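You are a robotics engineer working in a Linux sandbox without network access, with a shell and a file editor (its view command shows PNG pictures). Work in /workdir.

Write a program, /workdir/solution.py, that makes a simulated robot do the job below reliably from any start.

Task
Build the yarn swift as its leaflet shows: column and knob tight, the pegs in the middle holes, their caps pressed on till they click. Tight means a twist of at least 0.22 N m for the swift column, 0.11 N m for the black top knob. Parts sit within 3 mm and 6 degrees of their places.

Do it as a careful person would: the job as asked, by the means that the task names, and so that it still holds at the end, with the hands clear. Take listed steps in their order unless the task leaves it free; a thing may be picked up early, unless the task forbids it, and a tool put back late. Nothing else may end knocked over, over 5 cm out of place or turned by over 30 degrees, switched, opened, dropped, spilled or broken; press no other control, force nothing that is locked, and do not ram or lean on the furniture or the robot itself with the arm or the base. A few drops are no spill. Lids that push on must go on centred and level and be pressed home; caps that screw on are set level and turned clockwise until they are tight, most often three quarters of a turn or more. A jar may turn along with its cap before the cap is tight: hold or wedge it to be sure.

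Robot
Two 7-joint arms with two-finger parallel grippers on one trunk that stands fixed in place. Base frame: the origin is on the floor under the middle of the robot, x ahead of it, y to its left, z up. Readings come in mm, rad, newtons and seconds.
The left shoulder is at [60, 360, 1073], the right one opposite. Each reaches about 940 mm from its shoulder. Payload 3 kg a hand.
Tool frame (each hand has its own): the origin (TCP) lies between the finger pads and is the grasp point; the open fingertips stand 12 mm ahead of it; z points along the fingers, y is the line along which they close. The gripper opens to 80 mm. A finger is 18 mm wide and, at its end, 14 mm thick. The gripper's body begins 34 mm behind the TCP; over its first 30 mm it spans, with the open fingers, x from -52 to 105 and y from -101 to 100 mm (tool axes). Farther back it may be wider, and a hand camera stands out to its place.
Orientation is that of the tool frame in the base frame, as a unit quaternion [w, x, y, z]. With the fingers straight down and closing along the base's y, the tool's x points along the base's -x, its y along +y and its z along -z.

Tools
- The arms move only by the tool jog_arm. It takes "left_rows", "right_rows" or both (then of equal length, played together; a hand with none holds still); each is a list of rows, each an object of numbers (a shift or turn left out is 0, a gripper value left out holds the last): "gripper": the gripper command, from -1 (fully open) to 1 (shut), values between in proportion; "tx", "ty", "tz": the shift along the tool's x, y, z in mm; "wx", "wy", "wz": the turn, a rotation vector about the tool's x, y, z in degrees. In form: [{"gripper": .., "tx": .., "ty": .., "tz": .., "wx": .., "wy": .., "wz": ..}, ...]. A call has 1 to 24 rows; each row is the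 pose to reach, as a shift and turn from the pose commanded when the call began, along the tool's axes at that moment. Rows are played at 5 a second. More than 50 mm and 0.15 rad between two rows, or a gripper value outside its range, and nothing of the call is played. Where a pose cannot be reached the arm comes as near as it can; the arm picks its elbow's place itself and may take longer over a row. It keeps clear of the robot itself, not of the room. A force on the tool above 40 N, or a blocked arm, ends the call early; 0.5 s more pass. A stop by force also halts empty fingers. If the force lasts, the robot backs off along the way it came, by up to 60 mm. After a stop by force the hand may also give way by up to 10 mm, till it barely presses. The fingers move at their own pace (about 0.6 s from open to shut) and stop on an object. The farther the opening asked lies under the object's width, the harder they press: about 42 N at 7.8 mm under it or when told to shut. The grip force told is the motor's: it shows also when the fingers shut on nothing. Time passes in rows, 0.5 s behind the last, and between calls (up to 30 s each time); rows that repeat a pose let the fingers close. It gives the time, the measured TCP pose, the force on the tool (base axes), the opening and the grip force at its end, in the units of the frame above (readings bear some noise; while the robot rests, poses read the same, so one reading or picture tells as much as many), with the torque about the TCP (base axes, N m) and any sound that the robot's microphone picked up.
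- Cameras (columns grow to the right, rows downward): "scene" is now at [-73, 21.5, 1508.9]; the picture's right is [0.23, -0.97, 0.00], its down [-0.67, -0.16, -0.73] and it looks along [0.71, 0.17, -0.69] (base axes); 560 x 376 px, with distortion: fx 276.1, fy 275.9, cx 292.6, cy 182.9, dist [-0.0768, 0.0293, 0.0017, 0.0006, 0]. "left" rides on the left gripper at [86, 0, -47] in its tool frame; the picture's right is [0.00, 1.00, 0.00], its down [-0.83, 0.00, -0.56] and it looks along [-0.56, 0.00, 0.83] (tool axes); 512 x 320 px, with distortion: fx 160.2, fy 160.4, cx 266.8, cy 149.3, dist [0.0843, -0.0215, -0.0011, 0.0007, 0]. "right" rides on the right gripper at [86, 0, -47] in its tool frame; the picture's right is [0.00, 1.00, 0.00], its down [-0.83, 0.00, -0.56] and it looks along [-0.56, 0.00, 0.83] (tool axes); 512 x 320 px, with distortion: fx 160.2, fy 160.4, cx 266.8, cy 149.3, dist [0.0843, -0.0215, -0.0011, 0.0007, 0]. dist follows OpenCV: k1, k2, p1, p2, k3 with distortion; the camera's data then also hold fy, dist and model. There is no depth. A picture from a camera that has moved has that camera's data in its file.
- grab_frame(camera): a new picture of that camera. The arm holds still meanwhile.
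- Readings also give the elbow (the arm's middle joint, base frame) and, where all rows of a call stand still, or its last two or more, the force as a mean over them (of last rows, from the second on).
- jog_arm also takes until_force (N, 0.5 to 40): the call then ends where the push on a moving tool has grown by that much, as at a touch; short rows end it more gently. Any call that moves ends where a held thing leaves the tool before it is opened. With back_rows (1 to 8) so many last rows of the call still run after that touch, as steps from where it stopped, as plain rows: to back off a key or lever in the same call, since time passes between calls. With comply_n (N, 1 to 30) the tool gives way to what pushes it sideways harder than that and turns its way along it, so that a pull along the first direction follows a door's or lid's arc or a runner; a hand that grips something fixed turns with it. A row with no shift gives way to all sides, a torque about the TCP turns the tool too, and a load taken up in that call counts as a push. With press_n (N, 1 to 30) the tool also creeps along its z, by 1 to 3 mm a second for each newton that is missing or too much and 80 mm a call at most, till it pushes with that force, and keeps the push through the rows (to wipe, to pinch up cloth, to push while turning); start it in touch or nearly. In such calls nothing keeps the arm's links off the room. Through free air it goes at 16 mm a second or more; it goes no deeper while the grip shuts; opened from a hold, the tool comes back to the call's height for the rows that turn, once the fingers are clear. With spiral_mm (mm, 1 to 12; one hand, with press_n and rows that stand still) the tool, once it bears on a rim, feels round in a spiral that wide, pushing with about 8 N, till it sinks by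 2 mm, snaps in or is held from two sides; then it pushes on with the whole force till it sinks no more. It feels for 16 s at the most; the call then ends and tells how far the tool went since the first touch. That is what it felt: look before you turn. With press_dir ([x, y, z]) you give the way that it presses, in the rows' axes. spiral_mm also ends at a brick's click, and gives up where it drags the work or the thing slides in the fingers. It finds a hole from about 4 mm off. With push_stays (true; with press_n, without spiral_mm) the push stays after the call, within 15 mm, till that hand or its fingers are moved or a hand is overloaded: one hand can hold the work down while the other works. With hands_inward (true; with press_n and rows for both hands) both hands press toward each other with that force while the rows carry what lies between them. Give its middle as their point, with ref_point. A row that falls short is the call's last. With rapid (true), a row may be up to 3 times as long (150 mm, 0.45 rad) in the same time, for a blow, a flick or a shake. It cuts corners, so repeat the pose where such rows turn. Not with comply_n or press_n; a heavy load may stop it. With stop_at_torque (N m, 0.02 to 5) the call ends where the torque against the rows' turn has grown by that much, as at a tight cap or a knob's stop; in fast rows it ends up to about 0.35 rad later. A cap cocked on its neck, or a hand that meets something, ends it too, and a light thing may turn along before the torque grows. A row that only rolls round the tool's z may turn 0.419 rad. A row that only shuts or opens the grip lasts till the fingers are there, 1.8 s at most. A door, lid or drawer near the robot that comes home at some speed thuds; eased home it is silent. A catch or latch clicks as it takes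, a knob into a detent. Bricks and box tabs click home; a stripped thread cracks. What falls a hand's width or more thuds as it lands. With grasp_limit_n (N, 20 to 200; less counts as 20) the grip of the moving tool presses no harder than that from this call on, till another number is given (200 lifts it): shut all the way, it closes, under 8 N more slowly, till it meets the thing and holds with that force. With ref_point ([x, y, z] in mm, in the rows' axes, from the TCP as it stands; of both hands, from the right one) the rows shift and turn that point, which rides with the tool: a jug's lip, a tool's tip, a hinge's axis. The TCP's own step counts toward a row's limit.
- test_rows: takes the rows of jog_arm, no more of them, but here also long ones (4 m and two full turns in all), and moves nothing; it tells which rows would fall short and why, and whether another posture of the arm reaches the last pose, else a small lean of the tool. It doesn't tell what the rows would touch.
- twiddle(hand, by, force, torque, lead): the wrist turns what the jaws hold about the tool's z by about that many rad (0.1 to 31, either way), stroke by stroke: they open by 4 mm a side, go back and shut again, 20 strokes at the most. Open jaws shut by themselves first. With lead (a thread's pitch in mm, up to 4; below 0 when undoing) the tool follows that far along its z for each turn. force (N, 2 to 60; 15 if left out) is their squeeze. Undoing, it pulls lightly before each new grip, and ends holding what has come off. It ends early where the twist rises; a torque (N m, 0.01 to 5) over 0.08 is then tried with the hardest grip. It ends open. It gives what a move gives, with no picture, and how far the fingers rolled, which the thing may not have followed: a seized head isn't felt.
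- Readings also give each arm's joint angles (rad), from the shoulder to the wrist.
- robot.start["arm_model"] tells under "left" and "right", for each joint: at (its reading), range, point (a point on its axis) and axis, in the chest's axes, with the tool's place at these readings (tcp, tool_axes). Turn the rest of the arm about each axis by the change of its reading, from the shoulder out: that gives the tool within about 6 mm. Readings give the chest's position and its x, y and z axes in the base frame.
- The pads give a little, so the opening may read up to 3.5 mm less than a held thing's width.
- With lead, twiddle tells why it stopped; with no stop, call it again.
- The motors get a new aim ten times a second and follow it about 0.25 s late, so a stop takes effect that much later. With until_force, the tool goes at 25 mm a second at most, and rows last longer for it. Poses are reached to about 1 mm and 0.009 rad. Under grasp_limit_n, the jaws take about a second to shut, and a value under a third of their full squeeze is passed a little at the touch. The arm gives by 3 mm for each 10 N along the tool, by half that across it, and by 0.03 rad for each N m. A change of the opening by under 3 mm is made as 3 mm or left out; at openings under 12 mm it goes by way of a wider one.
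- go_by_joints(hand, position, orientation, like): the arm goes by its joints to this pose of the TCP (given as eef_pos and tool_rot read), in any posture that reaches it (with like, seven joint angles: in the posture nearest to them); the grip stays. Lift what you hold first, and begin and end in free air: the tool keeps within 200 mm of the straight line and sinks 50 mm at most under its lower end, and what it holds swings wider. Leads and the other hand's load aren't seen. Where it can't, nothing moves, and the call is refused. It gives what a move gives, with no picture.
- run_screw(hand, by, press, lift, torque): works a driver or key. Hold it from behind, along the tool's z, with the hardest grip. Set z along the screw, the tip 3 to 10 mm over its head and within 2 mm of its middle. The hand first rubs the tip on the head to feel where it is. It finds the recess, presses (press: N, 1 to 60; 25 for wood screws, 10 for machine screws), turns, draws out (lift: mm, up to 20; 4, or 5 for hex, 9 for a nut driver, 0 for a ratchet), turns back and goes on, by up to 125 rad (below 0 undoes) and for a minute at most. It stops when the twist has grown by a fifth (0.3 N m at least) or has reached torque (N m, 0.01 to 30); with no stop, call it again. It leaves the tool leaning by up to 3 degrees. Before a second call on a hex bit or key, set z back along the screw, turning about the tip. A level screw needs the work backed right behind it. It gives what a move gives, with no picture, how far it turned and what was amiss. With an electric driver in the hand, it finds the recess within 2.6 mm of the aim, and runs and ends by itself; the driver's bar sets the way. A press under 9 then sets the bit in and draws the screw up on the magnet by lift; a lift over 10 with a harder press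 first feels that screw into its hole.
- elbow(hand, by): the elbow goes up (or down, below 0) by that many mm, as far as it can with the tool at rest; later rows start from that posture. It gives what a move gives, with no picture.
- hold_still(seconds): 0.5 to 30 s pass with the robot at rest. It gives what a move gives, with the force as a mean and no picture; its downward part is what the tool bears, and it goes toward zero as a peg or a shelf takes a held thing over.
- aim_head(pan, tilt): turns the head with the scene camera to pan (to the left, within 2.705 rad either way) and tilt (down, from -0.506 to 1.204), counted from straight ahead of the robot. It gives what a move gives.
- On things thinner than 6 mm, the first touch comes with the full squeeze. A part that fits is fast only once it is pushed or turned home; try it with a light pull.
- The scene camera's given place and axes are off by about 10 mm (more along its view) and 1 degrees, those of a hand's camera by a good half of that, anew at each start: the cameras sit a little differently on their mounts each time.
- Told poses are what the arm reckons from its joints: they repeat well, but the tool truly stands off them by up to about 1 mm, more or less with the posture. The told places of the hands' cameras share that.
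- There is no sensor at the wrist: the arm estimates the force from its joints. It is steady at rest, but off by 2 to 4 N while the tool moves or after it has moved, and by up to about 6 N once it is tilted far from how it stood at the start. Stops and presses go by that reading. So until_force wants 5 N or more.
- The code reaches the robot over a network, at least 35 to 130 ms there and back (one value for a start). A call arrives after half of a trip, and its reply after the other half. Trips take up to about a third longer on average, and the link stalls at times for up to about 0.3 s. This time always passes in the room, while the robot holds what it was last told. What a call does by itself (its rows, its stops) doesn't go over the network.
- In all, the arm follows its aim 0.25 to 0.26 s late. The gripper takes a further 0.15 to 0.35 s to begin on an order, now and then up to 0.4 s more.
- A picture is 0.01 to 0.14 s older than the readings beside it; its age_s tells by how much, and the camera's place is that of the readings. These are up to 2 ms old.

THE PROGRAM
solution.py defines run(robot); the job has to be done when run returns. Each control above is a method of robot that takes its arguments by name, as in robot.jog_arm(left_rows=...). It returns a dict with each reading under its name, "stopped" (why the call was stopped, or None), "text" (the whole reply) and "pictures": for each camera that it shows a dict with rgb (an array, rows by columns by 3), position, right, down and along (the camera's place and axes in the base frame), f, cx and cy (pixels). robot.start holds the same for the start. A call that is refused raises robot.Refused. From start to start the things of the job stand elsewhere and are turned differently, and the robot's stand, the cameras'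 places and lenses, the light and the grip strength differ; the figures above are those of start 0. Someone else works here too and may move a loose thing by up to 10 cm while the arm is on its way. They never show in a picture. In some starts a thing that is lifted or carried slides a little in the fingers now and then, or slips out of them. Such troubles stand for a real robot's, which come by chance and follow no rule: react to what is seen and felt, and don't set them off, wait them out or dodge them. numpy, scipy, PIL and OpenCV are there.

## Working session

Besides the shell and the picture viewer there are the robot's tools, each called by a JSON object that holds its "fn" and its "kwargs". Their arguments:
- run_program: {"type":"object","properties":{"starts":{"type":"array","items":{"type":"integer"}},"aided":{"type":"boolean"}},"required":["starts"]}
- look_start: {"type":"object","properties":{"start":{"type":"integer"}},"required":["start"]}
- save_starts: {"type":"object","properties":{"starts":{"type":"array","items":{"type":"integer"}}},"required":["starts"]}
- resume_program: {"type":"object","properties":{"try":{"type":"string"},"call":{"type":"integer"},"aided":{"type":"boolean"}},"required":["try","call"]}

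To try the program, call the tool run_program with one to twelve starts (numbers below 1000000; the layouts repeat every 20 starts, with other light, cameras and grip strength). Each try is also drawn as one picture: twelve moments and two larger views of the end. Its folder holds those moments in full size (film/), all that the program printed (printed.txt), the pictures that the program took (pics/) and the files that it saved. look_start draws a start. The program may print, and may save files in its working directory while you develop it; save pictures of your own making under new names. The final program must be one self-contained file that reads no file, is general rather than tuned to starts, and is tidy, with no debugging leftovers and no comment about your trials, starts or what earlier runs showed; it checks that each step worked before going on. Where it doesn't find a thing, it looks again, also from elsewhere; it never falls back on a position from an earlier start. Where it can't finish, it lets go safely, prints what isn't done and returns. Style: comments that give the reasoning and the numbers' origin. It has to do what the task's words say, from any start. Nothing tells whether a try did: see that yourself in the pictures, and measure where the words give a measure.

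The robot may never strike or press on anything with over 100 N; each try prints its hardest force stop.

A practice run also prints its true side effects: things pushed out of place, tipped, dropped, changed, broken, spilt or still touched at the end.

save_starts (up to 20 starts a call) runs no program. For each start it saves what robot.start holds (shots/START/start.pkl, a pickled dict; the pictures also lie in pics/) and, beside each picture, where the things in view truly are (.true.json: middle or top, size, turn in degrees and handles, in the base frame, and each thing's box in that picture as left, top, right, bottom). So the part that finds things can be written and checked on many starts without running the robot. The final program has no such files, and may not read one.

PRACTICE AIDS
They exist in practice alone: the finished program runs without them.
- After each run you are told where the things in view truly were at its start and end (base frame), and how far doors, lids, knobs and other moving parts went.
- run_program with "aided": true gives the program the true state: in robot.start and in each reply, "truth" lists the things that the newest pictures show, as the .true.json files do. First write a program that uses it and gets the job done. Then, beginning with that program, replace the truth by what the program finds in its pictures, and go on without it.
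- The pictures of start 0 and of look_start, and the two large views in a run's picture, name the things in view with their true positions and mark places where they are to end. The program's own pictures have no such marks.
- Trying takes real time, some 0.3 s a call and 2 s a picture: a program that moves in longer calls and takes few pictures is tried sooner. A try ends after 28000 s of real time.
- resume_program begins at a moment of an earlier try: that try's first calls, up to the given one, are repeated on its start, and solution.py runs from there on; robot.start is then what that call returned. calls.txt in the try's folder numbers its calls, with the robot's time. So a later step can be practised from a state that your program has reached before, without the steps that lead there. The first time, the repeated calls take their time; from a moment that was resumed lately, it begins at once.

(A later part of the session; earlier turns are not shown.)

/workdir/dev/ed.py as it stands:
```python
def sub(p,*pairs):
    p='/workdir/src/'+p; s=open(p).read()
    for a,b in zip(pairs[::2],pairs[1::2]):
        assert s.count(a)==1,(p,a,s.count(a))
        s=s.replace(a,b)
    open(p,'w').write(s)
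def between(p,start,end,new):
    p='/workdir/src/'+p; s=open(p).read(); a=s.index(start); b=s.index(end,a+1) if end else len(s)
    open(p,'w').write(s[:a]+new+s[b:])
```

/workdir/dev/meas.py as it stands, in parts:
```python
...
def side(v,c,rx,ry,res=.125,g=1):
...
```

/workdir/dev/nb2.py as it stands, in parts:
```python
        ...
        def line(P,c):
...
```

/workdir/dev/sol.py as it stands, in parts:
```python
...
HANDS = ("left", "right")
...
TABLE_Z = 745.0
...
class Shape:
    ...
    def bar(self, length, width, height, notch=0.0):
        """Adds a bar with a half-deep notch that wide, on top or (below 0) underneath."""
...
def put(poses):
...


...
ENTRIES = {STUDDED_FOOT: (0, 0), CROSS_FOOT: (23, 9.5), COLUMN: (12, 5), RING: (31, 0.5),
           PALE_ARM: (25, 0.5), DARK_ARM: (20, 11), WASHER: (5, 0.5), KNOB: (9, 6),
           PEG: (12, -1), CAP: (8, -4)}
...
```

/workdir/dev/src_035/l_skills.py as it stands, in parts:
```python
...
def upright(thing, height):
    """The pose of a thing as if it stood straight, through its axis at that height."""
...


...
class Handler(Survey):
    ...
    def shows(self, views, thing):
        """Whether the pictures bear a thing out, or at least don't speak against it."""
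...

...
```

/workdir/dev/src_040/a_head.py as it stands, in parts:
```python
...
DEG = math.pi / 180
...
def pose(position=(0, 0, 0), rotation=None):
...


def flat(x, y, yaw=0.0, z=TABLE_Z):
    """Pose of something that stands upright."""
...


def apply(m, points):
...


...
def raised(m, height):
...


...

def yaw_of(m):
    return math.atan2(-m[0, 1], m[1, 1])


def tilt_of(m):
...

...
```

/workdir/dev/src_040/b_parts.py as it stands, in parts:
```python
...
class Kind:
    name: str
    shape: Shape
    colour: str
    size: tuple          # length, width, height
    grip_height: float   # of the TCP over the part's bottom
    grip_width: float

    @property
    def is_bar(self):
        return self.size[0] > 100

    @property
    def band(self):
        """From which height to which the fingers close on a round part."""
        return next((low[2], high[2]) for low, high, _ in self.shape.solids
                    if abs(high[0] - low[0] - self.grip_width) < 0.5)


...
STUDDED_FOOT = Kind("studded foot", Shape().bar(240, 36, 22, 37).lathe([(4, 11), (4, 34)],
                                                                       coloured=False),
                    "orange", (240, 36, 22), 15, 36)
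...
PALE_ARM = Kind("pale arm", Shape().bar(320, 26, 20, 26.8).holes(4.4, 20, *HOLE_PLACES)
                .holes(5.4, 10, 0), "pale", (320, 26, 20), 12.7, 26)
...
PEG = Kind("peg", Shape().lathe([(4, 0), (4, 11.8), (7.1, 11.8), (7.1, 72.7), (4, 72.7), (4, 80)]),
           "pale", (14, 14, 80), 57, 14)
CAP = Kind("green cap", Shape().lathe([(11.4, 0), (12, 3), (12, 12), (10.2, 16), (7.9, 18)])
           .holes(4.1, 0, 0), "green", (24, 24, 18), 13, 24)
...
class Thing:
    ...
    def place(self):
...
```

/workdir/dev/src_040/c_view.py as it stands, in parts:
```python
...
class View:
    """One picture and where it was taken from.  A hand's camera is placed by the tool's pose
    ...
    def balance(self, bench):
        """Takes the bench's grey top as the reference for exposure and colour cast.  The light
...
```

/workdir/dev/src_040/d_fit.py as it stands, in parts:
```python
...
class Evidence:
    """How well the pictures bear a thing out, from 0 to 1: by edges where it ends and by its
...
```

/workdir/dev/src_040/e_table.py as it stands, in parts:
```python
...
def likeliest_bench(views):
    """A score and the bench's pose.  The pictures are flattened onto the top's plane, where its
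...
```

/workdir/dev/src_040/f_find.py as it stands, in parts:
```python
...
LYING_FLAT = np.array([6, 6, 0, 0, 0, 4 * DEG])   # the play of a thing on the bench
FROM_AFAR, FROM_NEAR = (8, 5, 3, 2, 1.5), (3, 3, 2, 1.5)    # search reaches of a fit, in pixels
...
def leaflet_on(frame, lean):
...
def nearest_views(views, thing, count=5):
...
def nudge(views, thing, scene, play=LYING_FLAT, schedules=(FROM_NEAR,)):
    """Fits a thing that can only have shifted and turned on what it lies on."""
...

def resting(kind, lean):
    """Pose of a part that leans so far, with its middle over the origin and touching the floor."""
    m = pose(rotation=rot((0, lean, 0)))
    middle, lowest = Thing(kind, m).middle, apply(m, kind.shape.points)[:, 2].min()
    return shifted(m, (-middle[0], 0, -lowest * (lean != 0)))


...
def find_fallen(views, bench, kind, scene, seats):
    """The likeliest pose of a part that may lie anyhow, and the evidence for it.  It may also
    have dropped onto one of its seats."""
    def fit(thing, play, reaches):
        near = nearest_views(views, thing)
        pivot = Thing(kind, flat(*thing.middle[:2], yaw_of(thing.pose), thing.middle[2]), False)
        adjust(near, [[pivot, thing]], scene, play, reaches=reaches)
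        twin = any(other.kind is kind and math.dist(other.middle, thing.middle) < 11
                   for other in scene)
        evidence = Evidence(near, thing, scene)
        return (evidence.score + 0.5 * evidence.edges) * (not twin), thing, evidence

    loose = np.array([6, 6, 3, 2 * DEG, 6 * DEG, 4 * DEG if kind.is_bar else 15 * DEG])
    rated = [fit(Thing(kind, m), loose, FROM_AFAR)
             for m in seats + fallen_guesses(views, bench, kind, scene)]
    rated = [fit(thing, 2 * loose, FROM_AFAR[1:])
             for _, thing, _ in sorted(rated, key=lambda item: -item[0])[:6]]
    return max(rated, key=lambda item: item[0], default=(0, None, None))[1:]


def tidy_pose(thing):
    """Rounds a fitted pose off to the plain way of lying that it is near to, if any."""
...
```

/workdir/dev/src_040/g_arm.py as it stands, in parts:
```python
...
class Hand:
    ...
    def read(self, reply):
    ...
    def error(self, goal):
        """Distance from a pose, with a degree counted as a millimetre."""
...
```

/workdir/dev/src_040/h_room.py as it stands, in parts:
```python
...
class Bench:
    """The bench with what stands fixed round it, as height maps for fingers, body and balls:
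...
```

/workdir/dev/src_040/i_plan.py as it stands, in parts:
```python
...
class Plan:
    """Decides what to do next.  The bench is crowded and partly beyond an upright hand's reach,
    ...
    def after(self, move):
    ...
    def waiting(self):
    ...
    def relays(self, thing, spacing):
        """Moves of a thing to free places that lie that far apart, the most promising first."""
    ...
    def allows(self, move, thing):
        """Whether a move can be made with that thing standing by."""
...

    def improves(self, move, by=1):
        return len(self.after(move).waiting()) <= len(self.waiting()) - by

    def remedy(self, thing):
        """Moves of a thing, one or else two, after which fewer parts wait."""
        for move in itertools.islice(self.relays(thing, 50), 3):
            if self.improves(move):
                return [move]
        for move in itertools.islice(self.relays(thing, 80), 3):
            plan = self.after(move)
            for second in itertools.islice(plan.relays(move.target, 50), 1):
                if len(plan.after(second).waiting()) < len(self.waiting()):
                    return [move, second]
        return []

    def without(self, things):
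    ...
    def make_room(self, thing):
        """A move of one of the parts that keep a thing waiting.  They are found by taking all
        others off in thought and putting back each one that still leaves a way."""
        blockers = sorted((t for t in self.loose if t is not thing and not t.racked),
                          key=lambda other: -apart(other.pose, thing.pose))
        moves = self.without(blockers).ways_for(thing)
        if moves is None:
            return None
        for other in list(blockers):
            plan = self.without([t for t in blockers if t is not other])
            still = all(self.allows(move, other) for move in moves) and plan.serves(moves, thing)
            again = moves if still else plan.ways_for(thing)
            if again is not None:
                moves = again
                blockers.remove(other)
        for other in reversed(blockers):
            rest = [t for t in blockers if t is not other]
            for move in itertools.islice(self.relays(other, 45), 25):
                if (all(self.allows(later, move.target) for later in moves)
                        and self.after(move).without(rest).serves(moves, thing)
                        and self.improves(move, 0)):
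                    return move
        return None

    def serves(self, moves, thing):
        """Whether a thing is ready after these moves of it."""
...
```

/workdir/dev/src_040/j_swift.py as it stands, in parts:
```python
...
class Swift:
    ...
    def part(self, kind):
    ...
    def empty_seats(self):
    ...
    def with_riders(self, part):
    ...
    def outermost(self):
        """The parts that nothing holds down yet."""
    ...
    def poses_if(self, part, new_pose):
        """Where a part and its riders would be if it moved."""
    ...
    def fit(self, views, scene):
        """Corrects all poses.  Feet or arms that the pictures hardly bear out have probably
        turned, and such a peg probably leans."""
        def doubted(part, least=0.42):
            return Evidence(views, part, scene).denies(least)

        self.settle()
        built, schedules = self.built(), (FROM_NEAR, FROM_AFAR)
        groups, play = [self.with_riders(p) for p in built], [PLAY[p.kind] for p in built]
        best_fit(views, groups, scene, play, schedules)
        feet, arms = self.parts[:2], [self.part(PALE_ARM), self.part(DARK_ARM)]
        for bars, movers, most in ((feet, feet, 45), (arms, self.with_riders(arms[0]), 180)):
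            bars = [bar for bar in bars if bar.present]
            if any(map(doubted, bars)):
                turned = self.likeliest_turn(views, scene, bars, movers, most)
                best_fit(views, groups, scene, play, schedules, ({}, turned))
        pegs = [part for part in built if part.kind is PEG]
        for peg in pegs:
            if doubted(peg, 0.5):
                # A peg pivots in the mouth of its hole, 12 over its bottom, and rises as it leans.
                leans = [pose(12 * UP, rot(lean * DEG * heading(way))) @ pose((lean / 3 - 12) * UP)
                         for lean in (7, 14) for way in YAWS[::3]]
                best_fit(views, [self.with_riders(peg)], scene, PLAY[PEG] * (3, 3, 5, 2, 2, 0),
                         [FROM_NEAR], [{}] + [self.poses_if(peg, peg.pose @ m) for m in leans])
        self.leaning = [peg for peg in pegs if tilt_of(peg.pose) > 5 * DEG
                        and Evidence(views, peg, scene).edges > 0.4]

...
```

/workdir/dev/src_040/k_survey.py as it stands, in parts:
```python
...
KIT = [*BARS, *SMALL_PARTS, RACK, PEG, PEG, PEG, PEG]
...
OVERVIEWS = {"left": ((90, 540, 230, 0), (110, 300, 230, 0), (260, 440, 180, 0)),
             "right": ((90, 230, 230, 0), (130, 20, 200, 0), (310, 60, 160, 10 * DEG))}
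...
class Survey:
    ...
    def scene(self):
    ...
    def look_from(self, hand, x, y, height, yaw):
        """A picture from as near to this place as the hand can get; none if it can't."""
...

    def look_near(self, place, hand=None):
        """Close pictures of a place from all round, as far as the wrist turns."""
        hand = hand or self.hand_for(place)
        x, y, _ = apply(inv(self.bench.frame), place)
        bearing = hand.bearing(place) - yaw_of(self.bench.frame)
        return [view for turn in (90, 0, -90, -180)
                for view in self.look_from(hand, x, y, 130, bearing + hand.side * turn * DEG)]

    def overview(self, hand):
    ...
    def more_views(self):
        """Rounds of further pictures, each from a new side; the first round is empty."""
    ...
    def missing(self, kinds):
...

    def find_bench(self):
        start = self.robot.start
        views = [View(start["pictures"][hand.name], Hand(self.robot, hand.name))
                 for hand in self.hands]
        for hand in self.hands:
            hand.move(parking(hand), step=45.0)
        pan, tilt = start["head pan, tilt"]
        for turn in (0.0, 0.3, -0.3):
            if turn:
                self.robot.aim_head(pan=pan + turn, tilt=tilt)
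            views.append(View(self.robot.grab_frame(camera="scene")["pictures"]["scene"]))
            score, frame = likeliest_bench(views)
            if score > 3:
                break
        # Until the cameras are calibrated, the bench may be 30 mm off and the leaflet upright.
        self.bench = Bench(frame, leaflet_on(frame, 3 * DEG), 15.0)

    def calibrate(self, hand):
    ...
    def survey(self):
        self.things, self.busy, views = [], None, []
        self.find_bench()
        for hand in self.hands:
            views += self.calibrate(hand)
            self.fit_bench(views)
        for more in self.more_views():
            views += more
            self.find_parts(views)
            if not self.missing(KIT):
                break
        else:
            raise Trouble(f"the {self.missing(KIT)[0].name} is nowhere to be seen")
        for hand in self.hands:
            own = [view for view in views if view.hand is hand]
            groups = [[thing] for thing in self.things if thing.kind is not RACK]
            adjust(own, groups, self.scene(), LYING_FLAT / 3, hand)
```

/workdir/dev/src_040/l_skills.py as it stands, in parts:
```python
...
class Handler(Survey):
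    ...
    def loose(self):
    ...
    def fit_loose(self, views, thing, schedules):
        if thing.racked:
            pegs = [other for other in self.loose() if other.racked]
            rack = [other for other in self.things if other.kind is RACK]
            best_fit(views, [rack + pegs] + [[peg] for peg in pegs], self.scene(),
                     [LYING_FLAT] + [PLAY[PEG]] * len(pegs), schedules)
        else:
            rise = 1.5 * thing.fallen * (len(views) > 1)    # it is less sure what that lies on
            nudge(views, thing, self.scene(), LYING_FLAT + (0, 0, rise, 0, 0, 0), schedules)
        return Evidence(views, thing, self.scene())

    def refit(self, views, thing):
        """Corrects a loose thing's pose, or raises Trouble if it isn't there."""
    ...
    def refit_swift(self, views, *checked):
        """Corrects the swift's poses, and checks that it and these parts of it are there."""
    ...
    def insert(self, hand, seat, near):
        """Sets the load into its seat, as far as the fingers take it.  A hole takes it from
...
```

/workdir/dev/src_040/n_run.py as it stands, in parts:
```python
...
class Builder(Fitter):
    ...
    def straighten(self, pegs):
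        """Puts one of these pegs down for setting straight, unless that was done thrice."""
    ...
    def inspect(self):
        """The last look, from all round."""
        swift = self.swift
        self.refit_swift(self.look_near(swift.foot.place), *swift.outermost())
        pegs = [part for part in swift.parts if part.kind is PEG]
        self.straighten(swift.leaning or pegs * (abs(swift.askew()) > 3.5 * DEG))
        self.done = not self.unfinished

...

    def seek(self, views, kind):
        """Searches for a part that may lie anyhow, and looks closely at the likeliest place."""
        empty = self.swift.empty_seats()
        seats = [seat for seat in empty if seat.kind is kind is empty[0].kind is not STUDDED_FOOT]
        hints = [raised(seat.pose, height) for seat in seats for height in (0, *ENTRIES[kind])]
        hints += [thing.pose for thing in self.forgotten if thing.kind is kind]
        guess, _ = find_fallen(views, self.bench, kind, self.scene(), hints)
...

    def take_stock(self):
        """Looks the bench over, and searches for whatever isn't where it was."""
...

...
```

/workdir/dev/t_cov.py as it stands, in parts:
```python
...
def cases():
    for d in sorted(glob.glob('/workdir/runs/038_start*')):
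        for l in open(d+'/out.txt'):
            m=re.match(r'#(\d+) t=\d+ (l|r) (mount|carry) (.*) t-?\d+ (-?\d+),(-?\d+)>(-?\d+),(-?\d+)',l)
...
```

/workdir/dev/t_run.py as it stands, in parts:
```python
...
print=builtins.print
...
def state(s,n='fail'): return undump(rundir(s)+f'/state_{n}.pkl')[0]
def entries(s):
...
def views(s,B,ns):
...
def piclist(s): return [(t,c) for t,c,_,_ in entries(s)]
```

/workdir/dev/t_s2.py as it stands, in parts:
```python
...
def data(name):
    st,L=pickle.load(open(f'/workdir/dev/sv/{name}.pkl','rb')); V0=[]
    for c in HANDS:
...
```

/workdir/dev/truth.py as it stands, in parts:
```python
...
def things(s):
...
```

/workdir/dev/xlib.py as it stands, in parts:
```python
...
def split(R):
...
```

```bash
cd /workdir; cat > dev/e1.py <<'EOF'
import sys; sys.path.insert(0,'/workdir/dev')
from ed import *
sub('a_head.py','''def yaw_of(m):
    return math.atan2(-m[0, 1], m[1, 1])
''','''def yaw_of(m):
    """Heading of a pose, by its y axis unless that stands up, as in a bar on its side."""
    return math.atan2(-m[0, 1], m[1, 1]) if abs(m[2, 1]) < 0.7 else math.atan2(m[1, 0], m[0, 0])
''')
sub('k_survey.py','''    def find_bench(self):
        start = self.robot.start
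''','''    def assume_bench(self, frame):
        """Until the cameras are calibrated, the bench may be 30 mm off and the leaflet upright."""
        self.bench = Bench(frame, leaflet_on(frame, 3 * DEG), 15.0)

    def find_bench(self):
        start = self.robot.start
''','''        # Until the cameras are calibrated, the bench may be 30 mm off and the leaflet upright.
        self.bench = Bench(frame, leaflet_on(frame, 3 * DEG), 15.0)
''','''        self.assume_bench(frame)
        # The head can take the top's lower edge for its upper one, 50 mm off; from above, only
        # the upper one shows.  These two places are clear even with such an error.
        above = [view for place in OVERVIEWS["left"][1::-1]
                 for view in self.look_from(self.hands[0], *place)]
        self.assume_bench(likeliest_bench(views[:3] + above)[1])
''')
sub('i_plan.py','''        for other in reversed(blockers):
            rest = [t for t in blockers if t is not other]
            for move in itertools.islice(self.relays(other, 45), 25):
                if (all(self.allows(later, move.target) for later in moves)
                        and self.after(move).without(rest).serves(moves, thing)
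                        and self.improves(move, 0)):
                    return move
        return None
''','''        for other in reversed(blockers):
            plan = self.without([t for t in blockers if t is not other])
            for move in itertools.islice(self.relays(other, 45), 25):
                if (all(self.allows(later, move.target) for later in moves)
                        and plan.gain(move, *moves) > 0 and self.gain(move) >= 0):
                    return move
        return None
''','''    def improves(self, move, by=1):
        return len(self.after(move).waiting()) <= len(self.waiting()) - by
''','''    def gain(self, *moves):
        """How many fewer parts wait after these moves."""
        return len(self.waiting()) - len(functools.reduce(Plan.after, moves, self).waiting())
''','''            if self.improves(move):
                return [move]
        for move in itertools.islice(self.relays(thing, 80), 3):
            plan = self.after(move)
            for second in itertools.islice(plan.relays(move.target, 50), 1):
                if len(plan.after(second).waiting()) < len(self.waiting()):
''','''            if self.gain(move) > 0:
                return [move]
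        for move in itertools.islice(self.relays(thing, 80), 3):
            for second in itertools.islice(self.after(move).relays(move.target, 50), 1):
                if self.gain(move, second) > 0:
''')
EOF
python dev/e1.py && bash dev/build.sh; cat dev/pl.sh; cat dev/t_plan.py | head -70; cat dev/t_s2.py
```

```text
export OMP_NUM_THREADS=1; (timeout 540 python3 t_plan.py 0 2 4 6 8 10 12 14 16 18 > /tmp/a.txt 2>&1 &  timeout 540 python3 t_plan.py 1 3 5 7 9 11 13 15 17 19 > /tmp/b.txt 2>&1; wait); cat /tmp/a.txt /tmp/b.txt | sort -n | sed 's/ carry / /g; s/ t0 / /g'; python3 mont.py /workdir/view/a.png 5 1 0 ../view/p[01]?.png
from t_sv import *
from t_b2 import O
import os
class R0:
    def __init__(s,d): s.start=d
def layout(s):
    f=f'lay{s%20}.pkl'
    if not os.path.exists(f):
        d=glob.glob(f'/workdir/runs/*_start{120+s%20}')[-1]; L=pickle.load(open(d+'/log.pkl','rb')); o=O[s%20]; fr=flat(*o[:2],o[2]*DEG)
        T=[t for t in true_things(*[x[2].get('truth') for x in L[::-1]]) if (inv(fr)@t.pose)[1,3]<680]
        pickle.dump((fr,[(t.kind.name,t.pose) for t in T],{k:v for k,v in L[0][2].items() if k!='pictures'}),open(f,'wb'))
    fr,T,st=pickle.load(open(f,'rb')); T=[Thing(K[n],p) for n,p in T]
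    P=np.array([t.place for t in T if t.kind is PEG])
    return Bench(fr,leaflet_on(fr,13*DEG),2.0),[Hand(R0(st),h) for h in HANDS],[rack_of(T)],T
def show(B,m):
    f=lambda p:'%d,%d'%tuple((inv(B.frame)@p)[:2,3])
    if m.how=='mount': return m.hand.name[0].upper()
    return '[%s %s %s t%d %s>%s]'%(m.hand.name[0],m.how,m.thing.kind.name[:5],round(180-tilt_of(m.start)/DEG),f(m.thing.pose),f(m.target.pose))
CL={'orange':(230,120,30),'pale':(240,220,150),'brown':(120,60,40),'white':(255,255,255),'black':(0,0,0),'brass':(200,170,0),'green':(0,170,0),None:(220,220,220)}
def picture(B,things,site=None,moves=(),k=.55):
    im=np.full((int(560*k),int(720*k),3),110,np.uint8); P=lambda p:tuple(((np.array([695,510])-apply(inv(B.frame),p)[[1,0]])*k).astype(int).tolist())
    cv2.rectangle(im,P(apply(B.frame,(0,0,0))),P(apply(B.frame,(500,670,0))),(150,150,150),-1)
    def dr(t,th):
        l,w,_=t.kind.size
        if t.kind.is_bar or t.kind is LEAFLET:
            c=np.array([P(apply(t.pose,(a*l/2,b*w/2,0))) for a,b in((1,1),(1,-1),(-1,-1),(-1,1))]); cv2.fillConvexPoly(im,c,CL[t.kind.colour]) if th<0 else cv2.polylines(im,[c],True,CL[t.kind.colour],1)
        else: cv2.circle(im,P(t.place),int(w/2*k),CL[t.kind.colour],th)
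    for t in [B.leaflet]+things: dr(t,-1)
    if site is not None:
        for t in seats_at(site):
            if t.kind.is_bar: dr(t,1)
    for m in moves:
        if m.how!='mount': dr(m.target,1); cv2.line(im,P(m.thing.place),P(m.target.place),(255,0,0) if m.hand.name=='left' else (0,0,255),1)
    return im
if __name__=='__main__':
  for s in map(int,sys.argv[1:]):
    B,hands,fixed,T=layout(s); t0=time.time(); site=choose_site(B,hands,fixed,T); t1=time.time()-t0; moves=[]
    if site is None: print(s,len(T),'NO SITE %.0fs'%t1,flush=True)
    else:
        moves=Plan(B,hands,fixed,T,seats_at(site)).rehearse(20); r=inv(B.frame)@site
        print(s,'%.0fs'%t1,'site %d,%d,%d'%(*r[:2,3],round(yaw_of(r)/DEG)),''.join(show(B,m) for m in moves),flush=True)
    im=picture(B,fixed+T,site,moves); cv2.putText(im,str(s),(5,20),0,.6,(255,255,0),2); cv2.imwrite(f'/workdir/view/p{s:02d}.png',im[...,::-1])
from t_run import *
from t_b2 import O
def data(name):
    st,L=pickle.load(open(f'/workdir/dev/sv/{name}.pkl','rb')); V0=[]
    for c in HANDS:
        h=H(c); h.pose=View(st[c]).camera@inv(NOMINAL_MOUNT); h.opening=80; V0.append(View(st[c],h))
    S=[View(d['pictures'][c]) for t,c,d,l in L if c=='scene']
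    Hs={c:H(c) for c in HANDS}; V={c:[] for c in HANDS}
    for t,c,d,l in L:
        if c!='scene': v=View(d['pictures'][c],Hs[c].read(l)); v.truth=d.get('truth'); V[c].append(v)
    o=O[int(name.split('start')[-1])%20]
    return V0,S,Hs,V,flat(*o[:2],o[2]*DEG)
NAMES=sorted(f[3:-4] for f in glob.glob('sv/*.pkl'))
def err(fr,f): e=inv(fr)@f; return f1([*e[:2,3],yaw_of(e)/DEG])
if __name__=='__main__':
    for name in NAMES[int(sys.argv[1])::2]:
        V0,S,Hs,V,fr=data(name); out=[]
        for k in range(len(S)):
            sc,f=likeliest_bench(V0+S[:k+1]); out.append('%.2f %s'%(sc,err(fr,f)))
        print(name,*out,[len(V[c]) for c in HANDS],flush=True)
```

```bash
cd /workdir; cat > dev/e2.py <<'EOF'
import sys; sys.path.insert(0,'/workdir/dev')
from ed import *
sub('f_find.py','''def resting(kind, lean):''','''def slide_along(views, bar, scene):
    """A bar that was pushed along itself still fits with its sides.  This shifts it to where
    clearly more of its outline shows, if there is such a place, and tells whether it did."""
    def merit(shift):
        bar.pose = known @ pose((shift, 0, 0))
        evidence = Evidence(views, bar, scene)
        return evidence.seen * (evidence.edges - 0.35)

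    known, here = bar.pose, None
    here = merit(0)
    best = max(range(-108, 109, 4), key=merit)
    slid = abs(best) > 4 and merit(best) > here + 0.15 * abs(here) + 5
    bar.pose = known @ pose((best * slid, 0, 0))
    return slid


def resting(kind, lean):''')
EOF
python dev/e2.py; bash dev/build.sh; cat > dev/t_sl.py <<'EOF'
from t_run import *
import re
rng=np.random.default_rng(0)
SCH=(FROM_NEAR, FROM_AFAR, (16, 12, *FROM_AFAR))
runs=sorted(glob.glob('/workdir/runs/040_*')+glob.glob('/workdir/runs/038_*'))[int(sys.argv[1])::2]
for d in runs:
    name=d.split('/')[-1]; txt=open(d+'/out.txt').read()
    ms=re.findall(r'#(\d+) t=\d+ (\w) (mount|carry|drag) (studded foot|cross foot|pale arm|dark arm)',txt)
    pl=piclist(name); want={}
    for n,h,how,k in ms:
        n=int(n); tag=next(t for t,c in pl if t>n); want[tag]=(n,k)
    for tag,c,dd,last in entries(name):
        if tag not in want: continue
        n,k=want[tag]
        try: B=state(name,n)
        except Exception as e: continue
        h=H(c).read(last); h.mount=B.hands[HANDS.index(c)].mount; v=View(dd['pictures'][c],h).balance(B.bench)
        th=[t for t in B.loose() if t.kind.name==k][0]; T=[t for t in dd.get('truth',[]) if KN.get(t['name'].split()[0]) is th.kind]
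        if not T or th.fallen: continue
        tc=np.array(T[0]['centre'][:2]); p0=th.pose.copy(); out=[]
        moved_=math.dist(tc,th.place[:2])
        for sh in (0,-90,-60,-30,-15,15,30,60,90):
            th.pose=p0@pose((sh,rng.uniform(-6,6)*(sh!=0),0)); sc=B.scene()
            nudge([v],th,sc,LYING_FLAT,SCH); e0=math.dist(tc,th.place[:2])
            s=slide_along([v],th,sc)
            if s: nudge([v],th,sc,LYING_FLAT,SCH)
            ev=Evidence([v],th,sc); lost=ev.score<0.15 and ev.edges<0.5; e=math.dist(tc,th.place[:2])
            out.append('%s%s'%('S' if s else '', 'L' if lost else '.' if e<4 else '%d'%e))
        print(name,n,k[:5],'mv%d'%moved_,' '.join(out),flush=True)
EOF
cd dev; export OMP_NUM_THREADS=1; (timeout 560 python t_sl.py 0 > /tmp/a.txt 2>&1 & timeout 560 python t_sl.py 1 > /tmp/b.txt 2>&1; wait); cat /tmp/a.txt /tmp/b.txt | grep -v "mv[0-3] \. \(S*[\.L] *\)*$" | head -70; cat /tmp/a.txt /tmp/b.txt | wc -l
```

```text
038_start171 41 cross mv0 . S. 52 S. . . S. S. S.
038_start174 49 dark  mv2 . S. . . . . 30 S. S.
038_start174 296 pale  mv1 . S. S. . . . 29 S. S.
038_start176 374 dark  mv1 . S. S. . . S. 30 S. S.
038_start178 36 cross mv0 . S. S. 29 . . 30 S. S.
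038_start178 352 dark  mv0 . S. S. . . S. 30 S. S.
040_start192 37 pale  mv0 . S. S. S. . . 30 S. S.
040_start192 60 dark  mv52 . S230 S. S. S. . . . S.
040_start192 63 dark  mv0 . S. S. . . . 29 S. S.
040_start192 156 cross mv0 . S. S. S. . . 23 S. S.
040_start194 48 dark  mv0 . S. S. . . . 29 S. S.
040_start194 327 pale  mv0 . S. S. S. . . 30 S. S.
040_start196 122 cross mv0 . S. S. 27 . . S. S. L
040_start196 357 dark  mv0 . S. S. . . S. 30 S. S.
040_start198 355 pale  mv0 . S. S. S. . . 30 S. S.
040_start198 377 dark  mv0 . S. S. . . S. 29 S. S.
040_start202 41 cross mv84 S. S55 S. S. S. S. S. . .
040_start202 173 cross mv80 S. S70 S. S. S. S. S. . .
040_start202 213 cross mv81 S. S72 S. S. S. S. S. . .
040_start202 304 cross mv80 S. S52 S52 S. S. S. S. . .
040_start202 316 cross mv78 S. S59 S35 S. S. S. S. . .
040_start202 358 cross mv80 S. S72 S. S. S. S. . . .
040_start202 415 cross mv80 S. S101 S35 S. S. S. S. . .
040_start202 456 cross mv83 S. S76 S. S. S. S. S. . .
038_start168 56 pale  mv0 . S. S. . . . 29 S. S.
038_start168 167 studd mv0 . S. S. 5 . . . S. S.
038_start168 387 dark  mv1 . S. . . . . 28 S. S.
038_start172 356 dark  mv0 . S. S. . . . 29 S. S.
038_start175 101 studd mv1 . S137 S. S. . . S. S. S.
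038_start177 400 dark  mv0 . S. S. 30 . . 29 S. S.
038_start179 35 cross mv0 . 122 S. . . . . S. S.
038_start179 68 pale  mv0 . S. S. . . . 30 S. S.
040_start193 308 dark  mv2 . S. S. 30 S. . . S. S.
040_start195 73 dark  mv1 . S. S. . . . 29 S. S.
040_start195 177 cross mv0 . S. S. . . . 5 S. 89
040_start195 457 dark  mv5 8 85 S9 9 9 10 36 S9 S9
040_start195 482 dark  mv8 10 81 51 9 10 22 S9 S9 99
040_start195 505 dark  mv10 10 S9 S9 10 10 10 39 S9 S9
040_start195 530 dark  mv11 12 S5 S10 18 6 26 31 72 99
040_start195 535 dark  mv12 12 101 65 40 10 12 16 48 74
040_start195 559 dark  mv13 11 98 70 43 10 . 16 S10 80
040_start195 563 dark  mv11 11 S10 S13 19 4 26 41 71 98
040_start195 587 dark  mv11 10 S11 S42 14 . 26 42 71 101
040_start195 591 dark  mv10 11 98 71 37 11 12 12 50 81
040_start195 594 dark  mv11 14 S10 S10 13 12 10 40 72 100
040_start195 619 dark  mv15 13 76 41 13 13 29 S13 75 105
040_start199 68 pale  mv0 . S. S. . . . 29 S. S.
040_start201 121 cross mv0 . S. 66 30 . . S. S. S.
040_start201 333 dark  mv0 . S. S. 30 . . 29 S. S.
040_start203 111 cross mv0 . S. S. 33 . . S. S. S.
040_start203 359 dark  mv1 . S. S. . . S. 30 S. S30
040_start203 371 dark  mv0 . S. S. . . . 30 S. S.
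163
```

```bash
cd /workdir/dev; python - <<'EOF'
s=open('t_sl.py').read()
a=s.index("        for sh in (0,-90"); 
s=s[:a]+'''        if moved_>3: continue
        for sh in (0,-30,30):
            th.pose=p0@pose((sh,rng.uniform(-6,6)*(sh!=0),0)); sc=B.scene()
            nudge([v],th,sc,LYING_FLAT,SCH); e0=math.dist(tc,th.place[:2]); known=th.pose
            def merit(x):
                th.pose=known@pose((x,0,0)); e=Evidence([v],th,sc); return e.seen*(e.edges-0.35)
            here=merit(0); best=max([x for x in range(-108,109,4) if abs(x)>4],key=merit); mb=merit(best)
            nudge([v],th,sc,LYING_FLAT,(FROM_NEAR,)); known=th.pose; m2=merit(0); e1=math.dist(tc,th.place[:2])
            print(name,n,k[:5],sh,'%.0f %.0f %.0f %.0f %.0f'%(e0,e1,here,mb,m2),flush=True)
'''
open('t_sl2.py','w').write(s)
EOF
export OMP_NUM_THREADS=1; (timeout 560 python t_sl2.py 0 > /tmp/a.txt 2>&1 & timeout 560 python t_sl2.py 1 > /tmp/b.txt 2>&1; wait); cat /tmp/a.txt /tmp/b.txt | python -c "
import sys,numpy as np
R=np.array([[float(x) for x in l.split()[-5:]] for l in sys.stdin])
ok=R[:,0]<4
for nm,S in (('right',R[ok&(R[:,1]>5)]),('wrong->right',R[~ok&(R[:,1]<4)]),('wrong->wrong',R[~ok&(R[:,1]>=4)])):
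    print(nm,len(S))
    for c in (3,4): print('  ',np.round(np.percentile(S[:,c]/np.abs(S[:,2]),[0,5,25,50,75,95,100]),2))
"
```

```text
right 309
   [0.2  0.27 0.43 0.5  0.64 0.74 0.79]
   [0.22 0.35 0.51 0.6  0.68 0.75 1.06]
wrong->right 101
   [ 0.93  1.07  1.45  1.72  3.15  5.62 35.  ]
   [ 1.3   1.55  2.    2.29  3.64  6.43 50.  ]
wrong->wrong 8
   [0.94 0.98 1.11 1.16 1.41 3.52 4.33]
   [0.94 0.98 1.11 1.17 1.46 3.99 5.  ]
```

```bash
cd /workdir; cat > dev/e3.py <<'EOF'
import sys; sys.path.insert(0,'/workdir/dev')
from ed import *
between('f_find.py','def slide_along','def resting(kind','''def slide_along(views, bar, scene):
    """A bar that was pushed along itself still fits with its sides, so it is also fitted from the
    best other place on its line.  That wins if clearly more of its outline shows there."""
    def merit(m):
        bar.pose = m
        evidence = Evidence(views, bar, scene)
        return evidence.seen * (evidence.edges - 0.35)

    known = bar.pose
    bar.pose = max((known @ pose((x, 0, 0)) for x in range(-108, 109, 4) if abs(x) > 4), key=merit)
    nudge(views, bar, scene)
    other = bar.pose
    bar.pose = other if merit(other) > 1.2 * max(merit(known), 10) else known


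''')
sub('l_skills.py','''            nudge(views, thing, self.scene(), LYING_FLAT + (0, 0, rise, 0, 0, 0), schedules)
''','''            nudge(views, thing, self.scene(), LYING_FLAT + (0, 0, rise, 0, 0, 0), schedules)
            if thing.kind.is_bar:
                slide_along(views, thing, self.scene())
''')
EOF
python dev/e3.py; bash dev/build.sh; cd dev; python - <<'EOF'
s=open('t_sl.py').read()
s=s.replace("""            s=slide_along([v],th,sc)
            if s: nudge([v],th,sc,LYING_FLAT,SCH)
""","""            p1=th.pose; slide_along([v],th,sc); s=th.pose is not p1
""")
open('t_sl.py','w').write(s)
EOF
export OMP_NUM_THREADS=1; (timeout 560 python t_sl.py 0 > /tmp/a.txt 2>&1 & timeout 560 python t_sl.py 1 > /tmp/b.txt 2>&1; wait); cat /tmp/a.txt /tmp/b.txt | grep -v "mv[0-3] \. \(S*[\.L] *\)*$" | grep -v "start195\|start202" | head -70; cat /tmp/a.txt /tmp/b.txt | wc -l
```

```text
038_start162 148 studd mv0 . S. S. . . . . S. S5
038_start171 347 dark  mv1 . S29 S. . . . . S. S.
038_start174 318 dark  mv0 . S. S. . . . . S. S29
038_start176 153 cross mv0 . S13 S. S13 . . S. S. L
038_start176 374 dark  mv1 . S. S. . . S. 30 S. S.
038_start178 352 dark  mv0 . S29 S. . . S. S. S. S.
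038_start178 401 dark  mv0 . S30 S. . . . . S. S.
040_start192 60 dark  mv52 . 145 S30 S. S. . . . S.
040_start196 122 cross mv0 . S13 S. S. . . S13 S. L
040_start196 357 dark  mv0 . S. S. . . S. 30 S. S.
040_start198 377 dark  mv0 . S30 S. . . S. 29 S. S.
038_start175 101 studd mv1 . S137 S. S. . . S. S. S.
038_start177 400 dark  mv0 . S. S. 30 . . 29 S. S.
038_start177 411 dark  mv0 . S29 S. . . . . S. S29
038_start179 35 cross mv0 . S13 S. . . . . S. S.
040_start193 308 dark  mv2 . S. S. S29 S. . . S. S.
040_start197 152 studd mv0 . S. S. S. . . S. S. S5
040_start203 359 dark  mv1 . S29 S. . . S29 30 S. S30
163
```

```bash
cd /workdir; grep -n "inspected\|finish peg" runs/040_start*/out.txt runs/038_start*/out.txt | cut -c6-200; awk '/inspected/{f=1} f' runs/040_start201/out.txt | head -30 | cut -c1-220
```

```text
040_start193/out.txt:383:   inspected askew 1.0 ['peg d[-0.5 0.4 0.1]', 'peg d[-1.0 -1.0 0.1] t1/0', 'peg d[-1.5 0.2 -0.0] t1/0', 'peg d[-0.6 -0.8 0.4]']
040_start194/out.txt:403:   inspected askew 1.2 ['peg d[-0.2 -0.0 -0.1]', 'peg d[-0.4 0.4 -0.3]', 'peg d[0.3 0.7 -0.2]', 'peg d[0.1 -0.0 -0.0]']
040_start196/out.txt:373:   inspected askew -0.4 ['peg d[0.3 0.3 0.0]', 'peg d[0.5 1.1 -0.3]', 'peg d[-0.1 1.2 -0.2]', 'peg d[0.0 -0.5 -0.0]']
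040_start198/out.txt:260:#615 t=916 finish peg
040_start198/out.txt:444:   inspected askew 2.1 ['peg d[0.8 -0.4 0.4]', 'peg d[0.5 0.3 0.8] t6/7', 'peg d[0.8 0.3 0.0]', 'peg d[0.9 -1.0 -0.1]']
040_start198/out.txt:445:#1180 t=1946 finish peg
040_start198/out.txt:448:   inspected askew 1.9 ['peg d[0.7 -0.5 0.3]', 'peg d[0.1 0.2 0.1]', 'peg d[0.7 -0.3 0.3]', 'peg d[0.1 -0.9 0.2]']
040_start201/out.txt:383:   inspected askew 3.6 ['peg d[-0.6 0.1 -0.6]', 'peg d[-0.7 -0.3 -0.3]', 'peg d[0.2 -0.6 -0.5]', 'peg d[1.1 0.4 -0.8]']
040_start201/out.txt:384:#896 t=1436 finish peg
040_start203/out.txt:329:#802 t=1277 finish peg
040_start203/out.txt:392:   inspected askew 2.7 ['peg d[-0.3 0.8 -0.3]', 'peg d[-0.2 0.5 -0.5]', 'peg d[-0.5 -0.2 -0.4]', 'peg d[-0.3 -0.5 -0.2]']
038_start162/out.txt:400:   inspected askew 2.2 ['peg d[0.3 0.4 -0.5] t1/0', 'peg d[-0.8 -0.2 -0.4]', 'peg d[0.2 -0.3 -0.3]', 'peg d[0.1 0.5 -0.5]']
038_start168/out.txt:368:   inspected askew 1.1 ['peg d[-0.3 0.0 -0.3]', 'peg d[1.0 0.1 -0.3]', 'peg d[0.6 1.1 -0.2]', 'peg d[-0.2 0.6 -0.3]']
038_start172/out.txt:319:#703 t=1075 finish peg
038_start172/out.txt:364:   inspected askew 0.1 ['peg d[-0.8 -0.2 -0.3]', 'peg d[-0.6 -0.1 -0.1]', 'peg d[-0.0 0.2 -0.5]', 'peg d[-0.3 -0.1 -0.3]']
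038_start175/out.txt:386:   inspected askew 1.3 ['peg d[0.2 -0.1 -0.0]', 'peg d[0.3 0.8 -0.5]', 'peg d[0.2 0.3 -0.3]', 'peg d[0.1 0.0 -0.5]']
038_start176/out.txt:352:   inspected askew 1.6 ['peg d[-0.0 -0.5 -0.2]', 'peg d[0.3 -1.1 0.0] t2/0', 'peg d[0.6 -0.5 0.2] t1/0', 'peg d[-0.2 0.4 0.0]']
038_start179/out.txt:290:#655 t=981 finish peg
038_start179/out.txt:313:#689 t=1034 finish peg
038_start179/out.txt:358:   inspected askew 2.2 ['peg d[0.8 0.4 -0.6]', 'peg d[0.5 0.3 0.0]', 'peg d[0.4 0.3 0.1]', 'peg d[0.1 0.8 -0.1]']
   inspected askew 3.6 ['peg d[-0.6 0.1 -0.6]', 'peg d[-0.7 -0.3 -0.3]', 'peg d[0.2 -0.6 -0.5]', 'peg d[1.1 0.4 -0.8]']
#896 t=1436 finish peg
   swift peg d[7.6 1.2 0.3] t8/3 0.69*0.88/41 LEANING
#917 TROUBLE Trouble("the green cap doesn't show where it should be") @ ['inspect', 'refit_swift']
Trouble: the green cap doesn't show where it should be.
   #948 seek green cap -> ('green d[0.3 -0.1 1.6] t0/9', '[44.2 354.5 156.6]', 'fallen', False, '0.60*0.72/332')
   #948 stock; missing [] | tilted: []
#948 t=1538 r carry green cap t0 44,354>50,230
   refit green d[0.0 0.1 1.6] t0/9 0.78*0.72/48
   refit green d[0.1 -0.1 1.8] t0/9 0.80*0.75/106
   load green d[-0.7 0.2 1.8] t0/9 in hand [0.1 0.1 12.6] 0.58*0.43/34
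     !#960 stopped in row 12: the force on the tool passed its limit at 40 N (the readin [] z 77 op 22.9
#960 TROUBLE Trouble('the right hand was stopped: stopped in row 12: the force on the tool passed its limit at 40 N (the readings are from after the s @ ['make', 'carry', 'set_down', 'go', 'move']
Trouble: the right hand was stopped: stopped in row 12: the force on the tool passed its limit at 40 N ; .
     glide z 115.3 lag -1.5 F[1.2 -0.2 -0.5] op 22.9 
     glide z 160.1 lag -0.6 F[-0.2 0.2 1.4] op 22.9 
     !#965  ['heard: thud'] z 160 op 37.7
   #994 seek green cap -> ('green d[-34.0 -8.9 -136.2] t90/0', '[94.6 473.7 11.8]', 'fallen', False, '0.43*0.62/137')
   #1007 seek peg -> ('peg d[1.4 0.8 11.0] t90/86', '[68.1 504.4 7.0]', 'fallen', False, '0.71*0.95/315')
   #1007 stock; missing [] | tilted: [('green peg cap', [611.0, 298.0, 757.0], 86)]
#1007 t=1656 l shift peg t0 40,533>170,550
   refit peg d[0.8 0.1 11.0] t90/86 0.86*0.93/64
   refit peg d[0.7 0.3 11.2] t90/86 0.84*0.97/170
   load peg d[0.6 0.5 9.3] t87/86 in hand [15.0 0.6 7.3] 0.77*0.89/54
     glide z 14.6 lag 0.9 F[-1.0 -0.9 3.1] op 12.5 
   #1052 seek green cap -> False
   #1064 seek peg -> ('peg d[0.5 -0.2 11.0] t90/86', '[210.1 549.6 7.0]', 'fallen', False, '0.61*0.72/443')
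   #1094 seek green cap -> ('green d[-0.5 -0.2 15.8] t90/86', '[250.1 548.6 11.8]', 'fallen', False, '0.54*0.89/188')
   #1094 stock; missing [] | tilted: []
#1094 t=1847 l carry peg t18 170,550>50,490
```

```bash
cd /workdir; cat > dev/e4.py <<'EOF'
import sys; sys.path.insert(0,'/workdir/dev')
from ed import *
sub('b_parts.py','''    @property
    def racked(self):''','''    @property
    def bottom(self):
        return apply(self.pose, self.kind.shape.points)[:, 2].min()

    @property
    def racked(self):''')
sub('f_find.py','''        return (evidence.score + 0.5 * evidence.edges) * (not twin), thing, evidence
''','''        possible = not twin and thing.bottom > TABLE_Z - 4
        return (evidence.score + 0.5 * evidence.edges) * possible, thing, evidence
''','''    return max(rated, key=lambda item: item[0], default=(0, None, None))[1:]
''','''    return max([(0, None, None), *rated], key=lambda item: item[0])[1:]
''')
sub('j_swift.py','''            if doubted(peg, 0.5):
''','''            if any(doubted(part, 0.5) for part in self.with_riders(peg) if part.present):
''')
sub('k_survey.py','''    def look_near(self, place, hand=None):''','''    def look_near(self, place, hand=None, height=130):''',
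'''        return [view for turn in (90, 0, -90, -180)
                for view in self.look_from(hand, x, y, 130, bearing + hand.side * turn * DEG)]
''','''        return [view for turn in (90, 0, -90, -180)
                for view in self.look_from(hand, x, y, height, bearing + hand.side * turn * DEG)]
''')
sub('n_run.py','''        """The last look, from all round."""
        swift = self.swift
        self.refit_swift(self.look_near(swift.foot.place), *swift.outermost())
''','''        """The last look, from all round and from high enough to show the caps."""
        swift = self.swift
        self.refit_swift(self.look_near(swift.foot.place, height=200), *swift.outermost())
''','> 3.5 * DEG','> 4.5 * DEG',
'''        for more in self.more_views():
            views += more
            for kind in self.missing(KIT):
                self.seek(views, kind)
''','''        # A part that is there mostly scores over 0.4; less will do only when all was tried.
        for least, more in zip((0.38, 0.35, 0.3, 0.25), self.more_views()):
            views += more
            for kind in self.missing(KIT):
                self.seek(views, kind, least)
''')
between('n_run.py','    def seek(self, views, kind):','    def take_stock','''    def lies_on(self, seat, thing):
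        """Whether a thing that was found is on that seat; if so, it is noted there.  A cap on a
        leaning peg is up to 25 off."""
        kind, off = seat.kind, inv(seat.pose) @ thing.pose
        aside = math.hypot(*off[:2, 3])
        height = max(ENTRIES[kind][1], 0) + (7.5 if kind in (PEG, CAP) else 2.5)
        if aside > (25 if kind is CAP else 4) or not -5 < off[2, 3] < height or tilt_of(off) > 0.35:
            return False
        if kind is PALE_ARM:
            put(self.swift.poses_if(seat, seat.pose @ flat(0, 0, yaw_of(off), 0)))
        seat.present = True
        self.things.append(seat)
        self.straighten([self.swift.bearer[seat]] * (aside > 4))
        self.unfinished += [seat] * (seat not in self.unfinished)
        return True

    def seek(self, views, kind, least):
        """Searches for a part that may lie anyhow, and looks closely at the likeliest place."""
        empty = self.swift.empty_seats()
        seats = [seat for seat in empty if seat.kind is kind is empty[0].kind is not STUDDED_FOOT]
        hints = [raised(seat.pose, height) for seat in seats for height in (0, *ENTRIES[kind])]
        hints += [thing.pose for thing in self.forgotten if thing.kind is kind]
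        guess, _ = find_fallen(views, self.bench, kind, self.scene(), hints)
        if guess is None:
            return
        self.things.append(guess)    # the hand has to keep clear of it meanwhile
        try:
            views += self.look_near(guess.middle)
        finally:
            self.things.remove(guess)
        thing, evidence = find_fallen(views, self.bench, kind, self.scene(), hints + [guess.pose])
        if (thing is None or evidence.score < least or evidence.seen < 12
                or any(self.lies_on(seat, thing) for seat in seats)):
            return
        if not thing.racked:
            tidy_pose(thing)
            nudge(nearest_views(views, thing), thing, self.scene())
        self.things.append(thing)

''')
EOF
python dev/e4.py; bash dev/build.sh; grep -h "seek" runs/03[89]_*/out.txt runs/040_*/out.txt | grep -v False$ | grep -o "seek [a-z ]* ->.*" | python -c "
import sys,re
for l in sys.stdin:
    m=re.search(r'seek ([a-z ]*) -> \(\'[a-z ]*(d\[.*?\]|-).*\'([\d.]+)\*([\d.]+)/(\d+)',l)
    if m and float(m[3])*float(m[4])<0.45: print(m[1],m[2],'%.2f'%(float(m[3])*float(m[4])),m[3],m[5])
"; grep -h "seek" runs/03[89]_*/out.txt runs/040_*/out.txt | wc -l
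```

```text
peg d[-143.9 -211.8 -47.1] 0.31 0.41 29
peg d[-148.9 -242.1 -47.1] 0.32 0.38 29
peg d[-0.6 0.3 9.0] 0.44 0.61 442
green cap d[-0.5 0.2 0.0] 0.36 0.59 166
column d[0.2 0.5 0.0] 0.38 0.50 605
green cap d[0.3 -1.3 0.0] 0.43 0.56 181
black knob d[-0.6 -0.4 29.7] 0.19 0.41 287
black knob d[1.2 0.1 30.9] 0.19 0.40 288
black knob d[1.5 0.2 30.4] 0.18 0.39 287
black knob d[0.1 -0.1 -2.0] 0.28 0.61 199
column d[0.3 -0.7 23.9] 0.43 0.57 472
white ring d[104.5 -184.2 14.0] 0.45 0.59 37
column d[-0.4 -0.4 0.0] 0.44 0.57 574
column d[-0.1 -1.0 20.9] 0.33 0.54 528
column d[-0.6 0.0 0.0] 0.44 0.59 556
black knob d[-0.7 -0.9 0.0] 0.40 0.68 183
dark arm d[5.6 -0.7 0.0] 0.18 0.30 734
black knob d[-402.3 539.9 -6.2] 0.28 0.44 99
green cap d[0.3 -0.1 1.6] 0.43 0.60 332
green cap d[-34.0 -8.9 -136.2] 0.27 0.43 137
peg d[0.5 -0.2 11.0] 0.44 0.61 443
green cap d[0.3 -0.5 16.3] 0.40 0.59 200
green cap d[0.5 -0.9 16.8] 0.44 0.59 211
green cap d[-1.6 0.0 8.2] 0.26 0.45 134
green cap d[145.6 88.3 -148.0] 0.19 0.40 105
peg d[127.7 21.2 25.6] 0.27 0.49 75
211
```

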